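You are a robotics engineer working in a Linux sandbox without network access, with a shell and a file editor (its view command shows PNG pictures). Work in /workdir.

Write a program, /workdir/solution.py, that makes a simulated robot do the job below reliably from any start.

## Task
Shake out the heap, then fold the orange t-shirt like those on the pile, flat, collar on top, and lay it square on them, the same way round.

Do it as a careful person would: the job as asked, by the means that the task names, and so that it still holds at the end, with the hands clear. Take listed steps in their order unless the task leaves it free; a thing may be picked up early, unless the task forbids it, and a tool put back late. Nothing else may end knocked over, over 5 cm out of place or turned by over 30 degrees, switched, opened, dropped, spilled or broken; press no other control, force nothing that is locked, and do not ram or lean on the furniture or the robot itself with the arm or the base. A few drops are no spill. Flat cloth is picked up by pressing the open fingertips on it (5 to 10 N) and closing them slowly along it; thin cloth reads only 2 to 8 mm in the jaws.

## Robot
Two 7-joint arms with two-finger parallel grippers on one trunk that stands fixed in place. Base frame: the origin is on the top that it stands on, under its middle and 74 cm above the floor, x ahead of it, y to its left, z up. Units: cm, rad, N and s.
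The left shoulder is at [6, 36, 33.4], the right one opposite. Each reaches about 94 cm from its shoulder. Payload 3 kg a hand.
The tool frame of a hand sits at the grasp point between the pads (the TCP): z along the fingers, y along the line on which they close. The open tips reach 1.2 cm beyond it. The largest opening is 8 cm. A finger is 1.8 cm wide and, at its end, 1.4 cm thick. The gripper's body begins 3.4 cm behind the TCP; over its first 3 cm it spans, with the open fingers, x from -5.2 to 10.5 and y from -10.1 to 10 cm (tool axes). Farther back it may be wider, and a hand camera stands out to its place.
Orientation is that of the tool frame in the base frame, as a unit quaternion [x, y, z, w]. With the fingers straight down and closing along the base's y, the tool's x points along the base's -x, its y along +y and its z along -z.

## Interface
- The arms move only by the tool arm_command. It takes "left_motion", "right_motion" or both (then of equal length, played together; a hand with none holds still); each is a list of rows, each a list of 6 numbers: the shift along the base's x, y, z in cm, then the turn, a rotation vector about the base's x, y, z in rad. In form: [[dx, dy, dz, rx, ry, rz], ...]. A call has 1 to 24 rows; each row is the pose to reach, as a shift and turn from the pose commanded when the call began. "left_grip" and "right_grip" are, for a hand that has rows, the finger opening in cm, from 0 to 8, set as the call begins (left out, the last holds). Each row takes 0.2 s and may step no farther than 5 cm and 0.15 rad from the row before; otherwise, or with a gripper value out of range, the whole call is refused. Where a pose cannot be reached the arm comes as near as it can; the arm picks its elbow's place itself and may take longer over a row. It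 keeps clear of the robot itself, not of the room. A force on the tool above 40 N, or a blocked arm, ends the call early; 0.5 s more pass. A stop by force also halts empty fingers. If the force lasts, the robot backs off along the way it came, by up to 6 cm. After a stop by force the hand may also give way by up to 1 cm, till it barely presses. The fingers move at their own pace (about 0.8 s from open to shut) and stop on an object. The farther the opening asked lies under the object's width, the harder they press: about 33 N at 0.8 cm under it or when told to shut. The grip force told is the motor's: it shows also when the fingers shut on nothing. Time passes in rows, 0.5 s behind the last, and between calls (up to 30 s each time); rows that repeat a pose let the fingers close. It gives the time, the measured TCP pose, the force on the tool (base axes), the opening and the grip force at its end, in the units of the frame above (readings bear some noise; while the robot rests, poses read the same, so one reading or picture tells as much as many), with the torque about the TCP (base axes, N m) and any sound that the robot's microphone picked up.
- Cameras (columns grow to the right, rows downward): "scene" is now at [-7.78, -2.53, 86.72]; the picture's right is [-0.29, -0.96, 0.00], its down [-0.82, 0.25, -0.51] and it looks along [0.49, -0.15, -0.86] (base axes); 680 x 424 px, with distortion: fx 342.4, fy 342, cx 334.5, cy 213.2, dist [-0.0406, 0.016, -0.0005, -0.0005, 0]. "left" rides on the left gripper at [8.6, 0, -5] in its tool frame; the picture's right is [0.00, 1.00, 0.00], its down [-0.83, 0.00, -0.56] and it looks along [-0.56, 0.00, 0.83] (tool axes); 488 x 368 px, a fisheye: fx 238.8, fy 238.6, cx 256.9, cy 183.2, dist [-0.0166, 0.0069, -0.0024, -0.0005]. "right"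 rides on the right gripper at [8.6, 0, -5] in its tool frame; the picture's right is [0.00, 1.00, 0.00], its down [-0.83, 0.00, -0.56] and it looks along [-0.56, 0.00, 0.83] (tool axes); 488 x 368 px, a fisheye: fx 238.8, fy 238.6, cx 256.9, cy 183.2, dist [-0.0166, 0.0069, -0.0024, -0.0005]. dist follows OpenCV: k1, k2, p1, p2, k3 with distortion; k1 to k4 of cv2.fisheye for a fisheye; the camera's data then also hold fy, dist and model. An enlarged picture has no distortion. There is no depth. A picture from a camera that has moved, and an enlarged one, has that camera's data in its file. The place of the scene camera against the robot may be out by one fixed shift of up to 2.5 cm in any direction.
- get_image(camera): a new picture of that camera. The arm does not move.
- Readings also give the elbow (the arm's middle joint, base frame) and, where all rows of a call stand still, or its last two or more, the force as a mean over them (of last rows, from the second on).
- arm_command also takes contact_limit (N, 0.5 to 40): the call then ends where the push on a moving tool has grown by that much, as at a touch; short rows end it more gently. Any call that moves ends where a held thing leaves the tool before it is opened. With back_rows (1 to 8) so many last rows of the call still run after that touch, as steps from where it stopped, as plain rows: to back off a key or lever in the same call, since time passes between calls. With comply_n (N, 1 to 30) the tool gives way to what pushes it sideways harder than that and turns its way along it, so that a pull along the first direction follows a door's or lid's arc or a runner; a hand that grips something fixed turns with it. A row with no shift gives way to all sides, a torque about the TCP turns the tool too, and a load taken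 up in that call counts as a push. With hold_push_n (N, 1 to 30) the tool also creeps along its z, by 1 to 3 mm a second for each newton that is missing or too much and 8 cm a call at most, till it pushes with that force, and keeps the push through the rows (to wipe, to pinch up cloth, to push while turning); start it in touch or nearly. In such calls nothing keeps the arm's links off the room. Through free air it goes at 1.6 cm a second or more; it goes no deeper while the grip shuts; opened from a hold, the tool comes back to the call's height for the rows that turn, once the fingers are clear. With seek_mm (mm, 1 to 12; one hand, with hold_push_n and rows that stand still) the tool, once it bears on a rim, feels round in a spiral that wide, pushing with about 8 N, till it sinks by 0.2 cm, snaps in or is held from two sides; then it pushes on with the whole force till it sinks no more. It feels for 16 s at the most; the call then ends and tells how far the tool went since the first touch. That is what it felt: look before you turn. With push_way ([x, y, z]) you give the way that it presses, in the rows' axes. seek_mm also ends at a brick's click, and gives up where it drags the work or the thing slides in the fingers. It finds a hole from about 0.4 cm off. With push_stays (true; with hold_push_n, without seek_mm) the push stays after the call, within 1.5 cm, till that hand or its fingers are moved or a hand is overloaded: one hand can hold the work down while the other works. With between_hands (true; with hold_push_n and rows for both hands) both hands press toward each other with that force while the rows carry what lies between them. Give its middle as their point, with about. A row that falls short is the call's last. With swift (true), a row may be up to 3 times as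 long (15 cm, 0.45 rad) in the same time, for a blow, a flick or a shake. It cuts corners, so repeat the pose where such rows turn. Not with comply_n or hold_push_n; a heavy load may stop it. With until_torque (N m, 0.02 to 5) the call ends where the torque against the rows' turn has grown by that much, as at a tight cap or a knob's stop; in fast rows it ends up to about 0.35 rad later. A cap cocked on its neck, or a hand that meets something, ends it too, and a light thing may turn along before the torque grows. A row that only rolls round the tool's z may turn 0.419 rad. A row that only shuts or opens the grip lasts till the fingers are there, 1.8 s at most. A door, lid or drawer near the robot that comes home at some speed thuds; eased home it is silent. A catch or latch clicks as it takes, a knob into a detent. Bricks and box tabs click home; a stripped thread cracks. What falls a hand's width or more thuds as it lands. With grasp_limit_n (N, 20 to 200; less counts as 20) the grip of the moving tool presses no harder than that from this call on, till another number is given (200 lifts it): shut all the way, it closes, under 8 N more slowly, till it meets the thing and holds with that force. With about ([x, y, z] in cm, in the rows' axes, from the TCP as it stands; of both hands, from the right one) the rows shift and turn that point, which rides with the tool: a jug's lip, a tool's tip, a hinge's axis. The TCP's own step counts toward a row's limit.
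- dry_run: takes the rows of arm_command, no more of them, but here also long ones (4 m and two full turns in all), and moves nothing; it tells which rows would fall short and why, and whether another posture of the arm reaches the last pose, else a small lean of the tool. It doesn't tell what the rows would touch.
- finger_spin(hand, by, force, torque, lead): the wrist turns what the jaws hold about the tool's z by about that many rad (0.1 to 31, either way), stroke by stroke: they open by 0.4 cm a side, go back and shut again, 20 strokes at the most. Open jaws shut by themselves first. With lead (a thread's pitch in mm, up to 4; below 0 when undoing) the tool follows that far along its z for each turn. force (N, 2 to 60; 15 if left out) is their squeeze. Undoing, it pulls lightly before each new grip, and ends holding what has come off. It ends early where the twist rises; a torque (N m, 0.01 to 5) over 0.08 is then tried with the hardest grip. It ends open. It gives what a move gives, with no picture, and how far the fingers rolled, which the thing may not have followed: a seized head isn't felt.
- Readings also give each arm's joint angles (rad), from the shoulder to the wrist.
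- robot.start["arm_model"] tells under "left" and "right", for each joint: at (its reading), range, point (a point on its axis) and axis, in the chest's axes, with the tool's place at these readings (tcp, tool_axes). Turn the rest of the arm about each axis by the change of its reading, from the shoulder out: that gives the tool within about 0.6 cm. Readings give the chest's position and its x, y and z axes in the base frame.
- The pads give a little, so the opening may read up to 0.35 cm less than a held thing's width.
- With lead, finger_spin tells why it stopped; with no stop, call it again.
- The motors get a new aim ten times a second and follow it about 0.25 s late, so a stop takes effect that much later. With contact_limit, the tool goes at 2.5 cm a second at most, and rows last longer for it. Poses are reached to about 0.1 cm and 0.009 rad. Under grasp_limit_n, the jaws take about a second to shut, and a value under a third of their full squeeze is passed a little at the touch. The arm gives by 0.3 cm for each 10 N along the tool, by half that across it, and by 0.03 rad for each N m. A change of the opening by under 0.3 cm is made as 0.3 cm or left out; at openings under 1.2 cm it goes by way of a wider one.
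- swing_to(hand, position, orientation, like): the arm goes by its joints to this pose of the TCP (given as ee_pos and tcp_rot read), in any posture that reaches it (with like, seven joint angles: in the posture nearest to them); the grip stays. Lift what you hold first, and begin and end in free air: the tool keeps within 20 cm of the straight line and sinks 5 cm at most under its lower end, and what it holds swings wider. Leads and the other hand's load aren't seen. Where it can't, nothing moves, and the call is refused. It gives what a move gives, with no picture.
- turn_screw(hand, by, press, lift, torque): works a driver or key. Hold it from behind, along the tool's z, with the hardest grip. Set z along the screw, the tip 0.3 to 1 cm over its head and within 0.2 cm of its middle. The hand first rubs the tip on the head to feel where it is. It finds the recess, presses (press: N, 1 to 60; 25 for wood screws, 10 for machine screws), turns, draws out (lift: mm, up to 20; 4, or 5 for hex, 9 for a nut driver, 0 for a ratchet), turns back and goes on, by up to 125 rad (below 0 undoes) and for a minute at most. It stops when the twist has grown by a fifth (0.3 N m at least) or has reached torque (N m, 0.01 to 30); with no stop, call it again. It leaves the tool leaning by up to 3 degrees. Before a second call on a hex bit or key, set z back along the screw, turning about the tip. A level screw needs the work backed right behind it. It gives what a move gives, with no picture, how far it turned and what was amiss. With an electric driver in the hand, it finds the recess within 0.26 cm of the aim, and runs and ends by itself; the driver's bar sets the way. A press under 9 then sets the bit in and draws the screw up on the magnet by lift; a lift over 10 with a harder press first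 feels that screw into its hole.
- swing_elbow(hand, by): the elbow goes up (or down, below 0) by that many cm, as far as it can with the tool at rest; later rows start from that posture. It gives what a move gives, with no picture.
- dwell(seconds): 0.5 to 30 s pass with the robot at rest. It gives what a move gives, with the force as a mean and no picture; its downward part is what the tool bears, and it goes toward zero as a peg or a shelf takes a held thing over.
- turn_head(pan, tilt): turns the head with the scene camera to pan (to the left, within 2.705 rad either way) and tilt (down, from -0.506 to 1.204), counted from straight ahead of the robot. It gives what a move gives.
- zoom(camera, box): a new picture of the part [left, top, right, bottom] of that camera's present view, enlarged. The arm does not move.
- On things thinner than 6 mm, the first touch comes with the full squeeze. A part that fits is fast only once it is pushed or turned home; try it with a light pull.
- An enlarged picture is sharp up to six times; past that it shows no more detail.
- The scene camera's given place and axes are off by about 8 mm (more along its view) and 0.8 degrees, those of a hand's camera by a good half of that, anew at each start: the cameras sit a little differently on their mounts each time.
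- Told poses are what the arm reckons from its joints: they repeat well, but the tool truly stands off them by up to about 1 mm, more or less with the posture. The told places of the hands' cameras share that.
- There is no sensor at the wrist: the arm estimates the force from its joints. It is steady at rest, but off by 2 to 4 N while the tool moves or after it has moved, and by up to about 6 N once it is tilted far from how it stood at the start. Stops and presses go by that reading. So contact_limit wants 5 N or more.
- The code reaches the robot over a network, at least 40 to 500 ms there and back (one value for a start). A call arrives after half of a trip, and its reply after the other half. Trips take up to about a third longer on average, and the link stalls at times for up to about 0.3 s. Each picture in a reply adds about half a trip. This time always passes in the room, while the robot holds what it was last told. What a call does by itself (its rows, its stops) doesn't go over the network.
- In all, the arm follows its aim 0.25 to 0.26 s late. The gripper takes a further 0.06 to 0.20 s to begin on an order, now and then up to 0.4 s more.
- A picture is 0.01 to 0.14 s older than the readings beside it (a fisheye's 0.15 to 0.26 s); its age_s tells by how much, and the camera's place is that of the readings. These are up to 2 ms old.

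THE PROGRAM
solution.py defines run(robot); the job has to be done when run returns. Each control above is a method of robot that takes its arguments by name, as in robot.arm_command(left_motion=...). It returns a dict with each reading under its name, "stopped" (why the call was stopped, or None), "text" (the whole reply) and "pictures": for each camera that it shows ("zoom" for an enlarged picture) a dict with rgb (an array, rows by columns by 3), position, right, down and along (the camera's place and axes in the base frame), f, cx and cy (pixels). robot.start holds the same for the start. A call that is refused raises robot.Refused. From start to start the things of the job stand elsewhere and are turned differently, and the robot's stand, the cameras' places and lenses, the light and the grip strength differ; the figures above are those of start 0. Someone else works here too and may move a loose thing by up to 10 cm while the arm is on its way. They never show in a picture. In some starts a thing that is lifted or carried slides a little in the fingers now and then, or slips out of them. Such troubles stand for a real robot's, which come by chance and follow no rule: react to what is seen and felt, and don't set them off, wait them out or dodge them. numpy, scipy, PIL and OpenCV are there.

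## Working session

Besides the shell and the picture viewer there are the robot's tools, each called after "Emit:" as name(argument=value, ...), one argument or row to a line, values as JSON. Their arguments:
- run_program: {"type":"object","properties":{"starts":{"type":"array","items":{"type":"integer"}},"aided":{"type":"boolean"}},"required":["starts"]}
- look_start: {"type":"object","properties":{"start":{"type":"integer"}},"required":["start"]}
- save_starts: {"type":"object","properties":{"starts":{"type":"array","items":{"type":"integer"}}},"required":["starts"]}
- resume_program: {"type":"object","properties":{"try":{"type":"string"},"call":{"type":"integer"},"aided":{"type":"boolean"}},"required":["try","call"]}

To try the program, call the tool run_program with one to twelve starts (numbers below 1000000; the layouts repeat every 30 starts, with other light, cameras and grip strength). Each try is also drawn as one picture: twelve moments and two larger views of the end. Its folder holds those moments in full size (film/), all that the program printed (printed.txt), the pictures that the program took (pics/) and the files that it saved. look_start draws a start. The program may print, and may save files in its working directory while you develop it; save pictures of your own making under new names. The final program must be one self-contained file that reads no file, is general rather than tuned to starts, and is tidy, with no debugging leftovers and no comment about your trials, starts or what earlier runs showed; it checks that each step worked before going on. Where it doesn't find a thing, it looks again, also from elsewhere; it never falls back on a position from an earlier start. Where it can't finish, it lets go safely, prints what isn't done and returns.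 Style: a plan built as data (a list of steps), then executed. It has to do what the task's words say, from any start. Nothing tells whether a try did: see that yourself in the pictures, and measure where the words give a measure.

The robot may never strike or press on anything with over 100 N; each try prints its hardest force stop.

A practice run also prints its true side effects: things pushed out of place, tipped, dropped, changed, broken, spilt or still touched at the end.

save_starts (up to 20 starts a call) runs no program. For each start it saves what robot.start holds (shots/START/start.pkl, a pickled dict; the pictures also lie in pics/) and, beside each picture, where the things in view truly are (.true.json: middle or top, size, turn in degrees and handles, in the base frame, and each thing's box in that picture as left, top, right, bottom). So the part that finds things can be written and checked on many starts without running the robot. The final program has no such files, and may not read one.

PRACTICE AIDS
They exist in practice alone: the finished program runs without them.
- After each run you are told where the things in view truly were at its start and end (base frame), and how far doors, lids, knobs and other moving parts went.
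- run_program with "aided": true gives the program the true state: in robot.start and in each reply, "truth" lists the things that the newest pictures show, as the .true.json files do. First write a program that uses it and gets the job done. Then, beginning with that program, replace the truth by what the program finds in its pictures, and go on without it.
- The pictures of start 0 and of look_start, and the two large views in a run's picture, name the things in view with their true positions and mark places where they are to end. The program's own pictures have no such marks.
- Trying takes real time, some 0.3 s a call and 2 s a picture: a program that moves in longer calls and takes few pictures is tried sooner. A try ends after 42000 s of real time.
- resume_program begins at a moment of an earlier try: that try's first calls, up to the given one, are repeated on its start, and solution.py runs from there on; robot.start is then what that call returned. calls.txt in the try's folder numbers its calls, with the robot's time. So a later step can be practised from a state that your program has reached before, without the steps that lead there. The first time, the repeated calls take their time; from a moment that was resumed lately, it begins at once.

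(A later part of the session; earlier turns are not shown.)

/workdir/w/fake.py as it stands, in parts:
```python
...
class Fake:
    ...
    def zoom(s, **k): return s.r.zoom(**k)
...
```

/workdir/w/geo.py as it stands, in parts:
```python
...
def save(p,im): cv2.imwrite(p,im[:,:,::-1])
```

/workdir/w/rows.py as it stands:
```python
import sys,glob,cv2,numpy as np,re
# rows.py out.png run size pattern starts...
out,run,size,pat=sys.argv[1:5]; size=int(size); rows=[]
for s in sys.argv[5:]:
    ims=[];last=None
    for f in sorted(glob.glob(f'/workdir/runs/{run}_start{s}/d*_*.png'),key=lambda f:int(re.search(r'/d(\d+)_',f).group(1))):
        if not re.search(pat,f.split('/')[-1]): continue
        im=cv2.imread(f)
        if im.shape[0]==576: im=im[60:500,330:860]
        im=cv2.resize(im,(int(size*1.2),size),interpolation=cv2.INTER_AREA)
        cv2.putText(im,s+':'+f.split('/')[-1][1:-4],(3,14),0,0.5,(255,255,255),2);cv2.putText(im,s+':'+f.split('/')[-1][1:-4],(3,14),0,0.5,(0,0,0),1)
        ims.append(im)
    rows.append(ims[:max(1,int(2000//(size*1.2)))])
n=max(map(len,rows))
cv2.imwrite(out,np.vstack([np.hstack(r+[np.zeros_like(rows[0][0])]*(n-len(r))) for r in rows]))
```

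View /tmp/a.png

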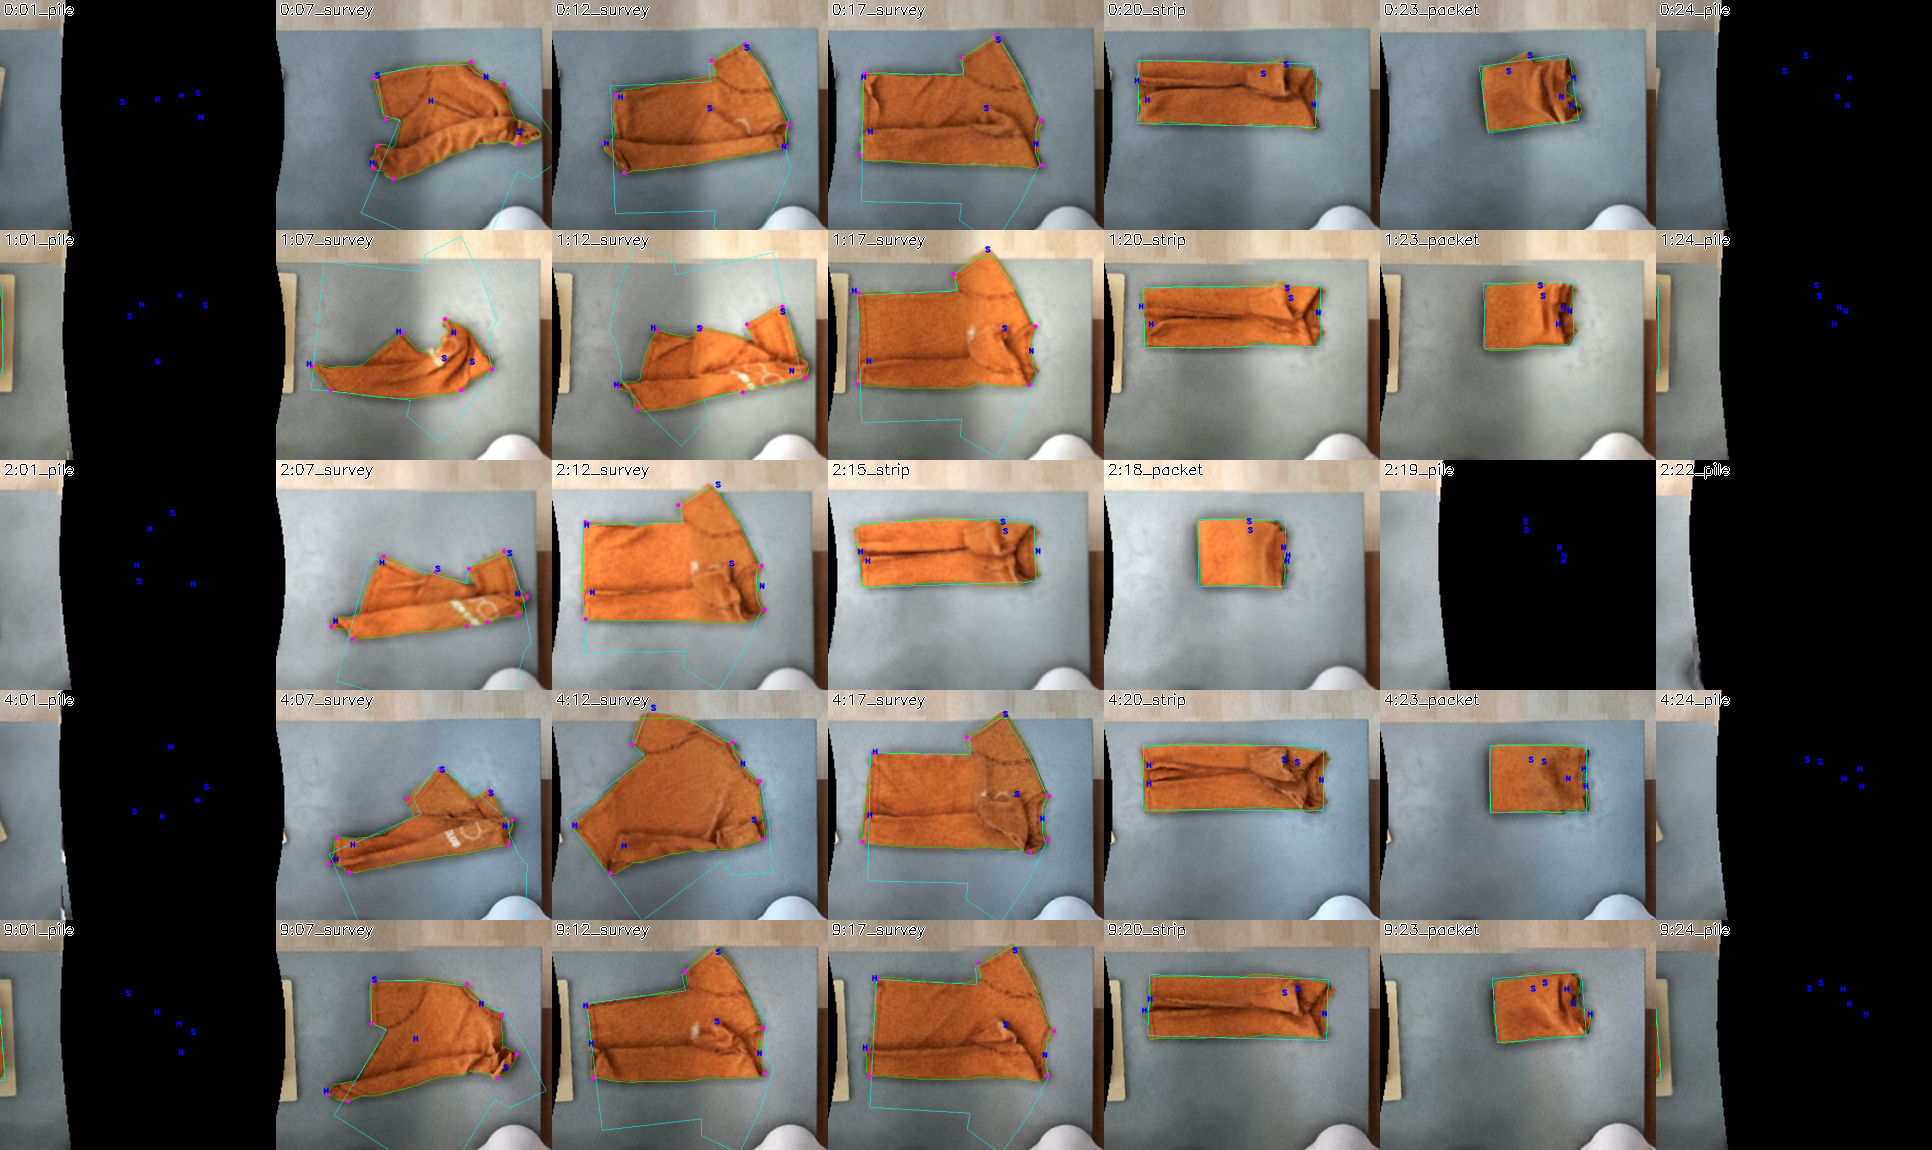

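```bash
cd /workdir; python3 - <<'E'
from PIL import Image, ImageDraw
import glob
W=Image.new('RGB',(2000,1200))
for i,s in enumerate((0,1,2,4,9)):
    z=sorted(glob.glob(f'runs/017_start{s}/pics/*zoom.png'))
    for k,f in enumerate(z[-3:]):
        im=Image.open(f); 
        im.thumbnail((400,400)) if k==2 else None
        if k<2:
            w,h=im.size; im=im.crop((int(w*.12),int(h*.05),int(w*.88),int(h*.75))); im.thumbnail((400,400))
        W.paste(im,(i*400,(0,300,600)[k]))
W.crop((0,0,2000,1000)).save('/tmp/b.png')
E
```

```text
(no output)
```

View /tmp/b.png

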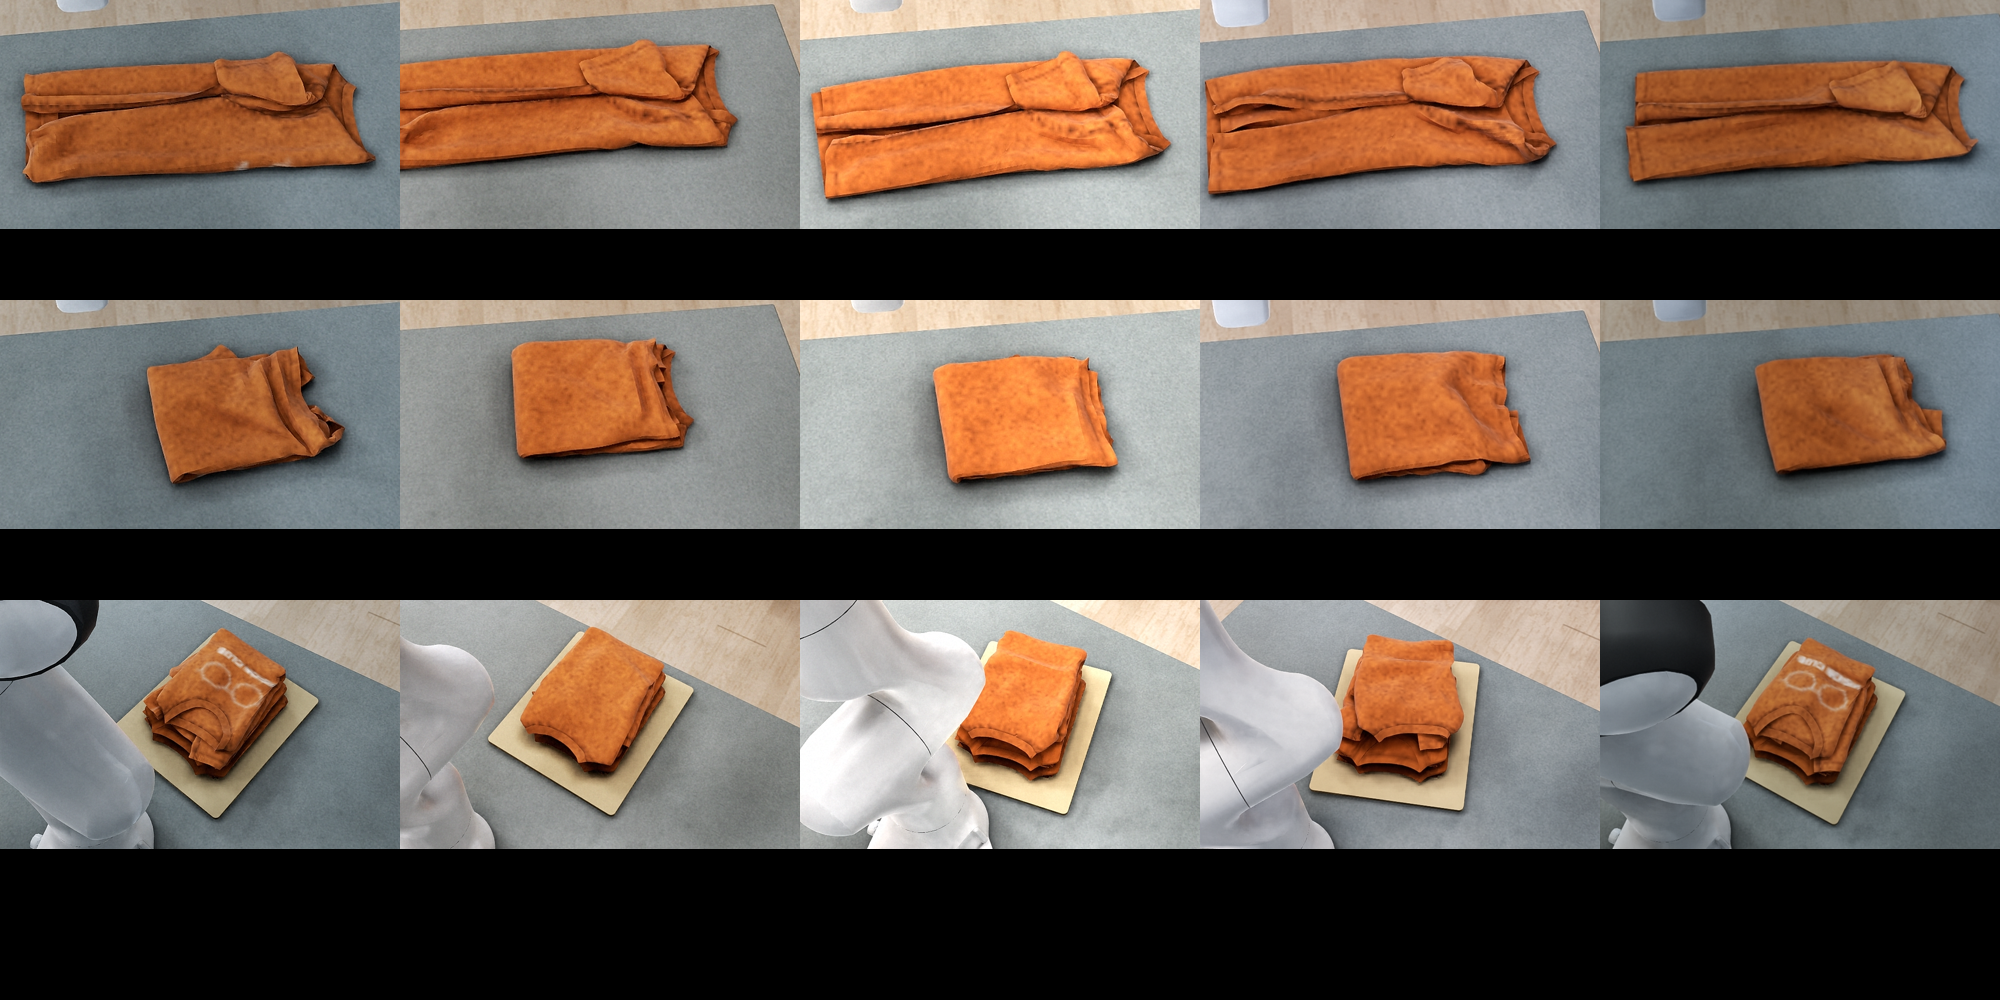

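```bash
cd /workdir; python3 w/rows.py /tmp/a.png 017 135 'survey|face' 3 5 6 7 8 10 11; python3 w/rows.py /tmp/b.png 017 200 'face' 0 1 2 4 9 6; for s in 10 11; do echo "== $s"; grep -h '^ROUND\|^HANG\|^folded\|^TROUBLE\|OFF\|^TAUT' runs/017_start$s/log.txt | cut -c1-175 | sed -e 's/ angle .*//' ; done
```

```text
== 10
TAUT 37.9
HANG depth 44.8 offset 0.2 None False
ROUND t=71 area 0.33 matched 43 spilt 0
TAUT 38.0
HANG depth 25.2 offset 14.4 left False
ROUND t=116 area 0.32 matched 39 spilt 1
folded? face_down False print 7.6 cover 0.15 off [ 8.4  8.2  8.   7.9  7.4  6.9  6.1  4.8  3.6  2.  -8.7] {}
TAUT 49.6
HANG depth 29.8 offset -8.1 None False
ROUND t=151 area 0.53 matched 75 spilt 17
TAUT 33.6
HANG depth 44.8 offset 3.4 None False
ROUND t=186 area 0.41 matched 54 spilt 7
TAUT 34.1
HANG depth 44.2 offset -1.1 left False
ROUND t=229 area 0.67 matched 57 spilt 0
folded? face_down True print 0.0 cover 0.97 off [-2.9 -3.3 -2.2 -1.9 -1.7 -1.5 -1.4 -1.3 -0.9 -0.4  0.1] {'hem': 1.8, 'sleeve': 0.8, 'shoulder': 0.7}
TAUT 28.5
HANG depth 44.8 offset -9.1 None False
ROUND t=262 area 0.86 matched 91 spilt 0
TAUT 31.5
HANG depth 44.8 offset -22.5 left False
ROUND t=295 area 0.56 matched 76 spilt 11
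folded? face_down False print 5.1 cover 0.81 off [-1.4 -2.2 -3.1 -4.2 -5.  -6.1 -7.3 -8.5 -8.6 -8.7 -8.7] {'hem': 0.8, 'sleeve': 1.2, 'shoulder': 0.7}
== 11
TAUT 40.4
HANG depth 30.2 offset -10.3 None False
ROUND t=72 area 0.37 matched 62 spilt 0
TAUT 37.7
HANG depth 43.2 offset 0.6 None False
ROUND t=102 area 0.46 matched 59 spilt 0
TAUT 36.9
HANG depth 40.8 offset -6.0 left False
ROUND t=147 area 0.54 matched 36 spilt 5
folded? face_down True print 1.6 cover 0.80 off [-5.7 -5.2 -4.4 -3.7 -3.  -2.8 -2.4 -1.7 -0.7  0.2  1.1] {'sleeve': 2.4, 'shoulder': 3.0}
TAUT 36.9
HANG depth 44.8 offset 7.9 right True
ROUND t=180 area 0.47 matched 61 spilt 4
TAUT 34.0
HANG depth 37.5 offset -9.8 left True
ROUND t=220 area 0.63 matched 93 spilt 0
folded? face_down True print 2.3 cover 0.94 off [-2.5 -2.6 -2.9 -3.1 -3.4 -3.9 -4.4 -5.5 -5.7 -6.5 -7. ] {'hem': 0.3, 'sleeve': 0.9, 'shoulder': 0.5}
TAUT 36.3
HANG depth 44.2 offset -11.1 left True
ROUND t=250 area 0.67 matched 101 spilt 0
folded? face_down True print 3.1 cover 0.95 off [-0.6 -0.7 -0.7 -0.8 -1.1 -1.4 -2.3 -2.5 -2.6 -2.8 -3.9] {'hem': 0.3, 'sleeve': 0.6, 'shoulder': 0.9}
TAUT 35.7
HANG depth 44.8 offset -8.1 left True
ROUND t=283 area 0.71 matched 102 spilt 0
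folded? face_down True print 4.1 cover 0.98 off [-0.  -0.2 -0.3 -0.5 -0.7 -1.  -1.8 -2.3 -2.6 -3.1 -3.4] {'hem': 0.1, 'sleeve': 0.6, 'shoulder': 0.9}
```

View /tmp/a.png

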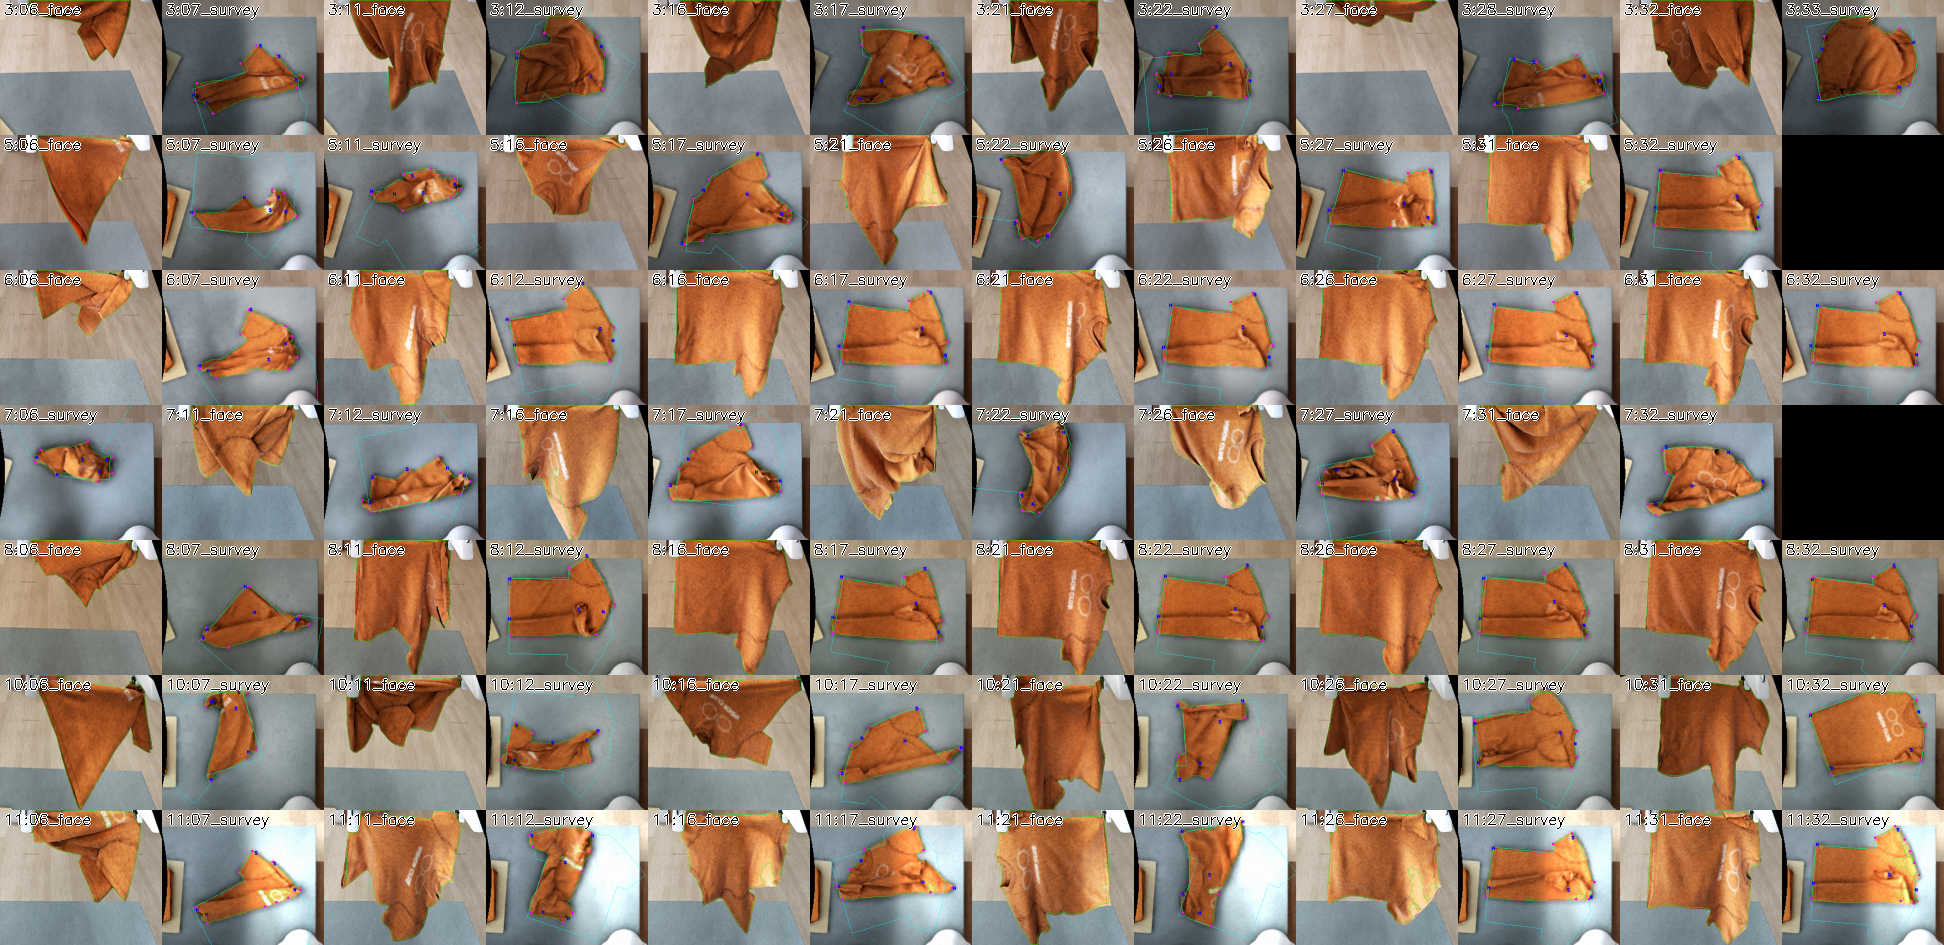

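View /tmp/b.png

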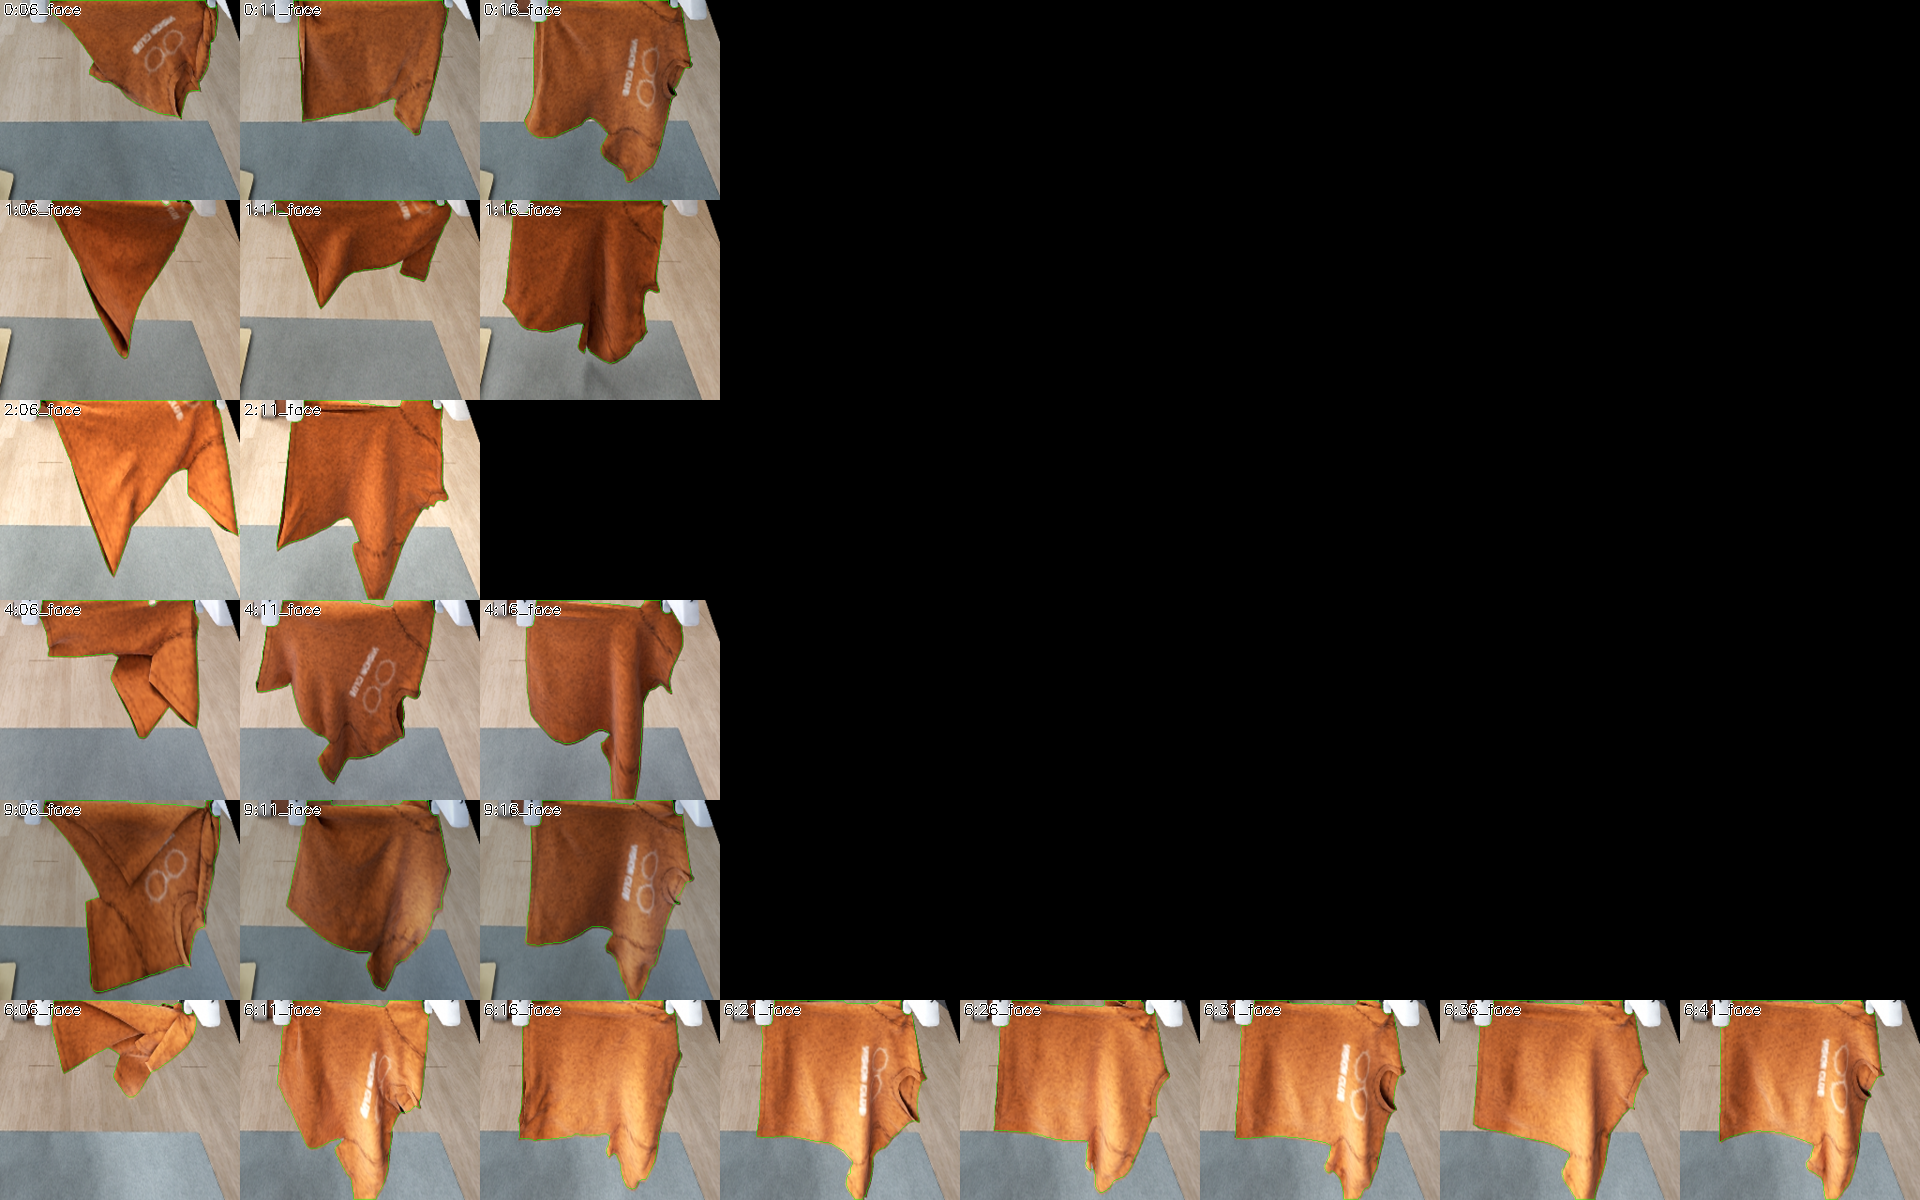

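```bash
cd /workdir; python3 - <<'E'
from PIL import Image
import glob
W=Image.new('RGB',(2000,1250))
for i,s in enumerate((0,9,1,2,4)):
    f=sorted(glob.glob(f'runs/017_start{s}/pics/*zoom.png'))[-1]
    im=Image.open(f); w,h=im.size; print(im.size)
    im=im.crop((int(w*.3),int(h*.05),int(w*.85),int(h*.95))); im=im.resize((400,int(400*im.size[1]/im.size[0])),Image.LANCZOS); W.paste(im,(i*400,0))
    L=sorted(glob.glob(f'runs/017_start{s}/pics/*left.png'))[-2]
    im=Image.open(L).crop((140,20,350,230)).resize((400,400),Image.LANCZOS); W.paste(im,(i*400,420))
    S=sorted(glob.glob(f'runs/017_start{s}/pics/*scene.png'))[-2]
    im=Image.open(S).crop((180,40,480,340)).resize((400,400),Image.LANCZOS); W.paste(im,(i*400,830))
W.save('/tmp/a.png')
E
ls runs/017_start0/film; sed -n '/STEP lay_on_pile/,$p' runs/017_start9/log.txt | cut -c1-200 | sed -e 's/ q([^)]*)//g'
```

```text
(680, 423)
(680, 423)
(680, 423)
(680, 423)
(680, 423)
00_0s.png
01_12s.png
02_31s.png
03_50s.png
04_68s.png
05_89s.png
06_117s.png
07_141s.png
08_166s.png
09_199s.png
10_218s.png
11_241s.png
STEP lay_on_pile
  t=201.2 l (35.9 25.1 40.1) w3.96 F(-2 1 -0) e-4 r (36.0 -30.0 42.0) w3.96 F(1 2 -0) e-11 16s  
  t=203.2 l (50.1 25.0 39.9) w3.96 F(-1 1 1) e7 r (36.0 -30.0 42.0) w3.96 F(0 2 -0) e-11 9s  
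pile [34.4 29.5] 4.0 18.1 x 21.4 way 4 print 25.8 fill 1.01 jut 0.8
  show 24 pile
  t=206.2 l (35.0 2.0 42.0) w3.96 F(-1 2 0) e4 r (36.0 -30.0 42.0) w3.96 F(0 2 0) e-11 10s {'SWING': 'left'} 
  t=210.1 l (46.1 4.4 14.9) w3.96 F(-1 1 -0) e17 r (34.8 -20.5 14.8) w3.96 F(-1 2 0) e3 11s  
  t=212.0 l (46.1 4.4 14.9) w3.96 F(-1 1 -0) e17 r (34.8 -20.5 14.8) w3.96 F(1 2 0) e5 5s {'SWING': 'right'} 
  t=213.5 l (47.1 -7.6 11.7) w4.47 F(-1 2 -0) e23 r (33.7 -8.7 11.8) w4.44 F(1 1 2) e12 5s {'left_grip': 4.5, 'right_grip': 4.5} 
  show 25 close
  aim left [-0.1  0.2] 0.12
  show 26 close
  aim right [ 0.1 -0.3] 0.07
  t=217.2 l (47.2 -7.4 2.8) w4.47 F(0 2 -0) e29 r (33.9 -9.0 2.8) w4.44 F(1 1 2) e22 34s  
  t=219.0 l (47.1 -7.5 1.8) w4.47 F(-2 3 3) e30 r (34.0 -9.0 2.3) w4.44 F(1 1 3) e23 66s {'hold_push_n': 7} 
  t=224.8 l (47.2 -7.6 1.8) w0.78 F(-3 1 9) e30 r (34.1 -9.1 1.9) w0.78 F(1 -0 6) e23 273s {'left_grip': 0.0, 'right_grip': 0.0, 'hold_
PINCH {'left': ([47.2, -7.5], 1.5, -175, 12, 0.78), 'right': ([33.8, -9.0], 1.5, 5, 12, 0.78)}
  t=228.0 l (46.7 -15.7 31.6) w0.78 F(-2 1 -2) e23 r (33.1 -16.9 31.8) w0.78 F(1 1 1) e-9 127s  
    T [[36.3, -18.3, 10.6], [41.7, -17.8, 13.1], [45.9, -16.6, 18.1], [44.5, -15.2, 21.4]] [39.7, -14.9, 12.3] 0.07 32.8
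  t=232.8 l (41.5 10.9 32.0) w0.75 F(-2 1 -1) e-3 r (42.5 -2.9 32.0) w0.72 F(-0 2 -0) e8 165s  
    T [[43.9, -0.9, 10.5], [44.0, 6.2, 12.1], [42.4, 10.0, 17.6], [41.0, 8.9, 21.4]] [41.0, 4.5, 12.4] 0.08 33.2
  t=235.8 l (36.9 36.6 31.0) w0.72 F(-2 0 -1) e5 r (37.8 22.6 31.1) w0.69 F(0 4 0) e20 94s  
  DRY 11 every row is in reach
PLACE 0.5 45
  t=238.6 l (23.8 35.7 29.5) w0.72 F(0 1 0) e-3 r (24.7 21.8 29.5) w0.69 F(0 3 -1) e15 96s  
  t=242.6 l (44.1 37.1 7.5) w0.72 F(-1 3 -1) e26 r (45.0 23.2 7.4) w0.72 F(-1 3 -0) e27 157s  
  t=244.0 l (44.1 37.1 7.5) w4.53 F(0 3 -0) e25 r (45.0 23.1 7.3) w4.53 F(-1 2 -1) e27 47s {'left_grip': 4.5, 'right_grip': 4.5} 
  t=250.1 l (46.0 40.1 30.0) w4.53 F(-2 -1 0) e1 r (42.1 -55.0 30.0) w4.53 F(0 1 0) e-5 31s  
  t=251.9 l (36.0 25.0 40.0) w4.53 F(-1 1 1) e-11 r (42.1 -55.0 30.0) w4.53 F(0 1 0) e-5 6s  
    T [[24.4, 22.2, 5.7], [25.3, 31.5, 5.4], [30.4, 35.3, 6.6], [33.1, 34.4, 8.4]] [25.9, 29.4, 5.8] 0.24 9.5
  t=253.9 l (50.0 25.0 40.0) w4.53 F(-0 -0 1) e4 r (42.2 -55.0 30.0) w4.53 F(2 1 0) e-5 7s  
pile [35.2 29.5] 7.75 16.8 x 21.4 way 5 print 22.8 fill 1.00 jut 0.9
  show 27 pile
DONE offset [0.1 0.8] turn 1
  t=256.4 l (44.9 2.0 40.0) w4.53 F(-0 2 -1) e5 r (42.1 -55.0 30.0) w4.53 F(1 1 0) e-5 8s  
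```

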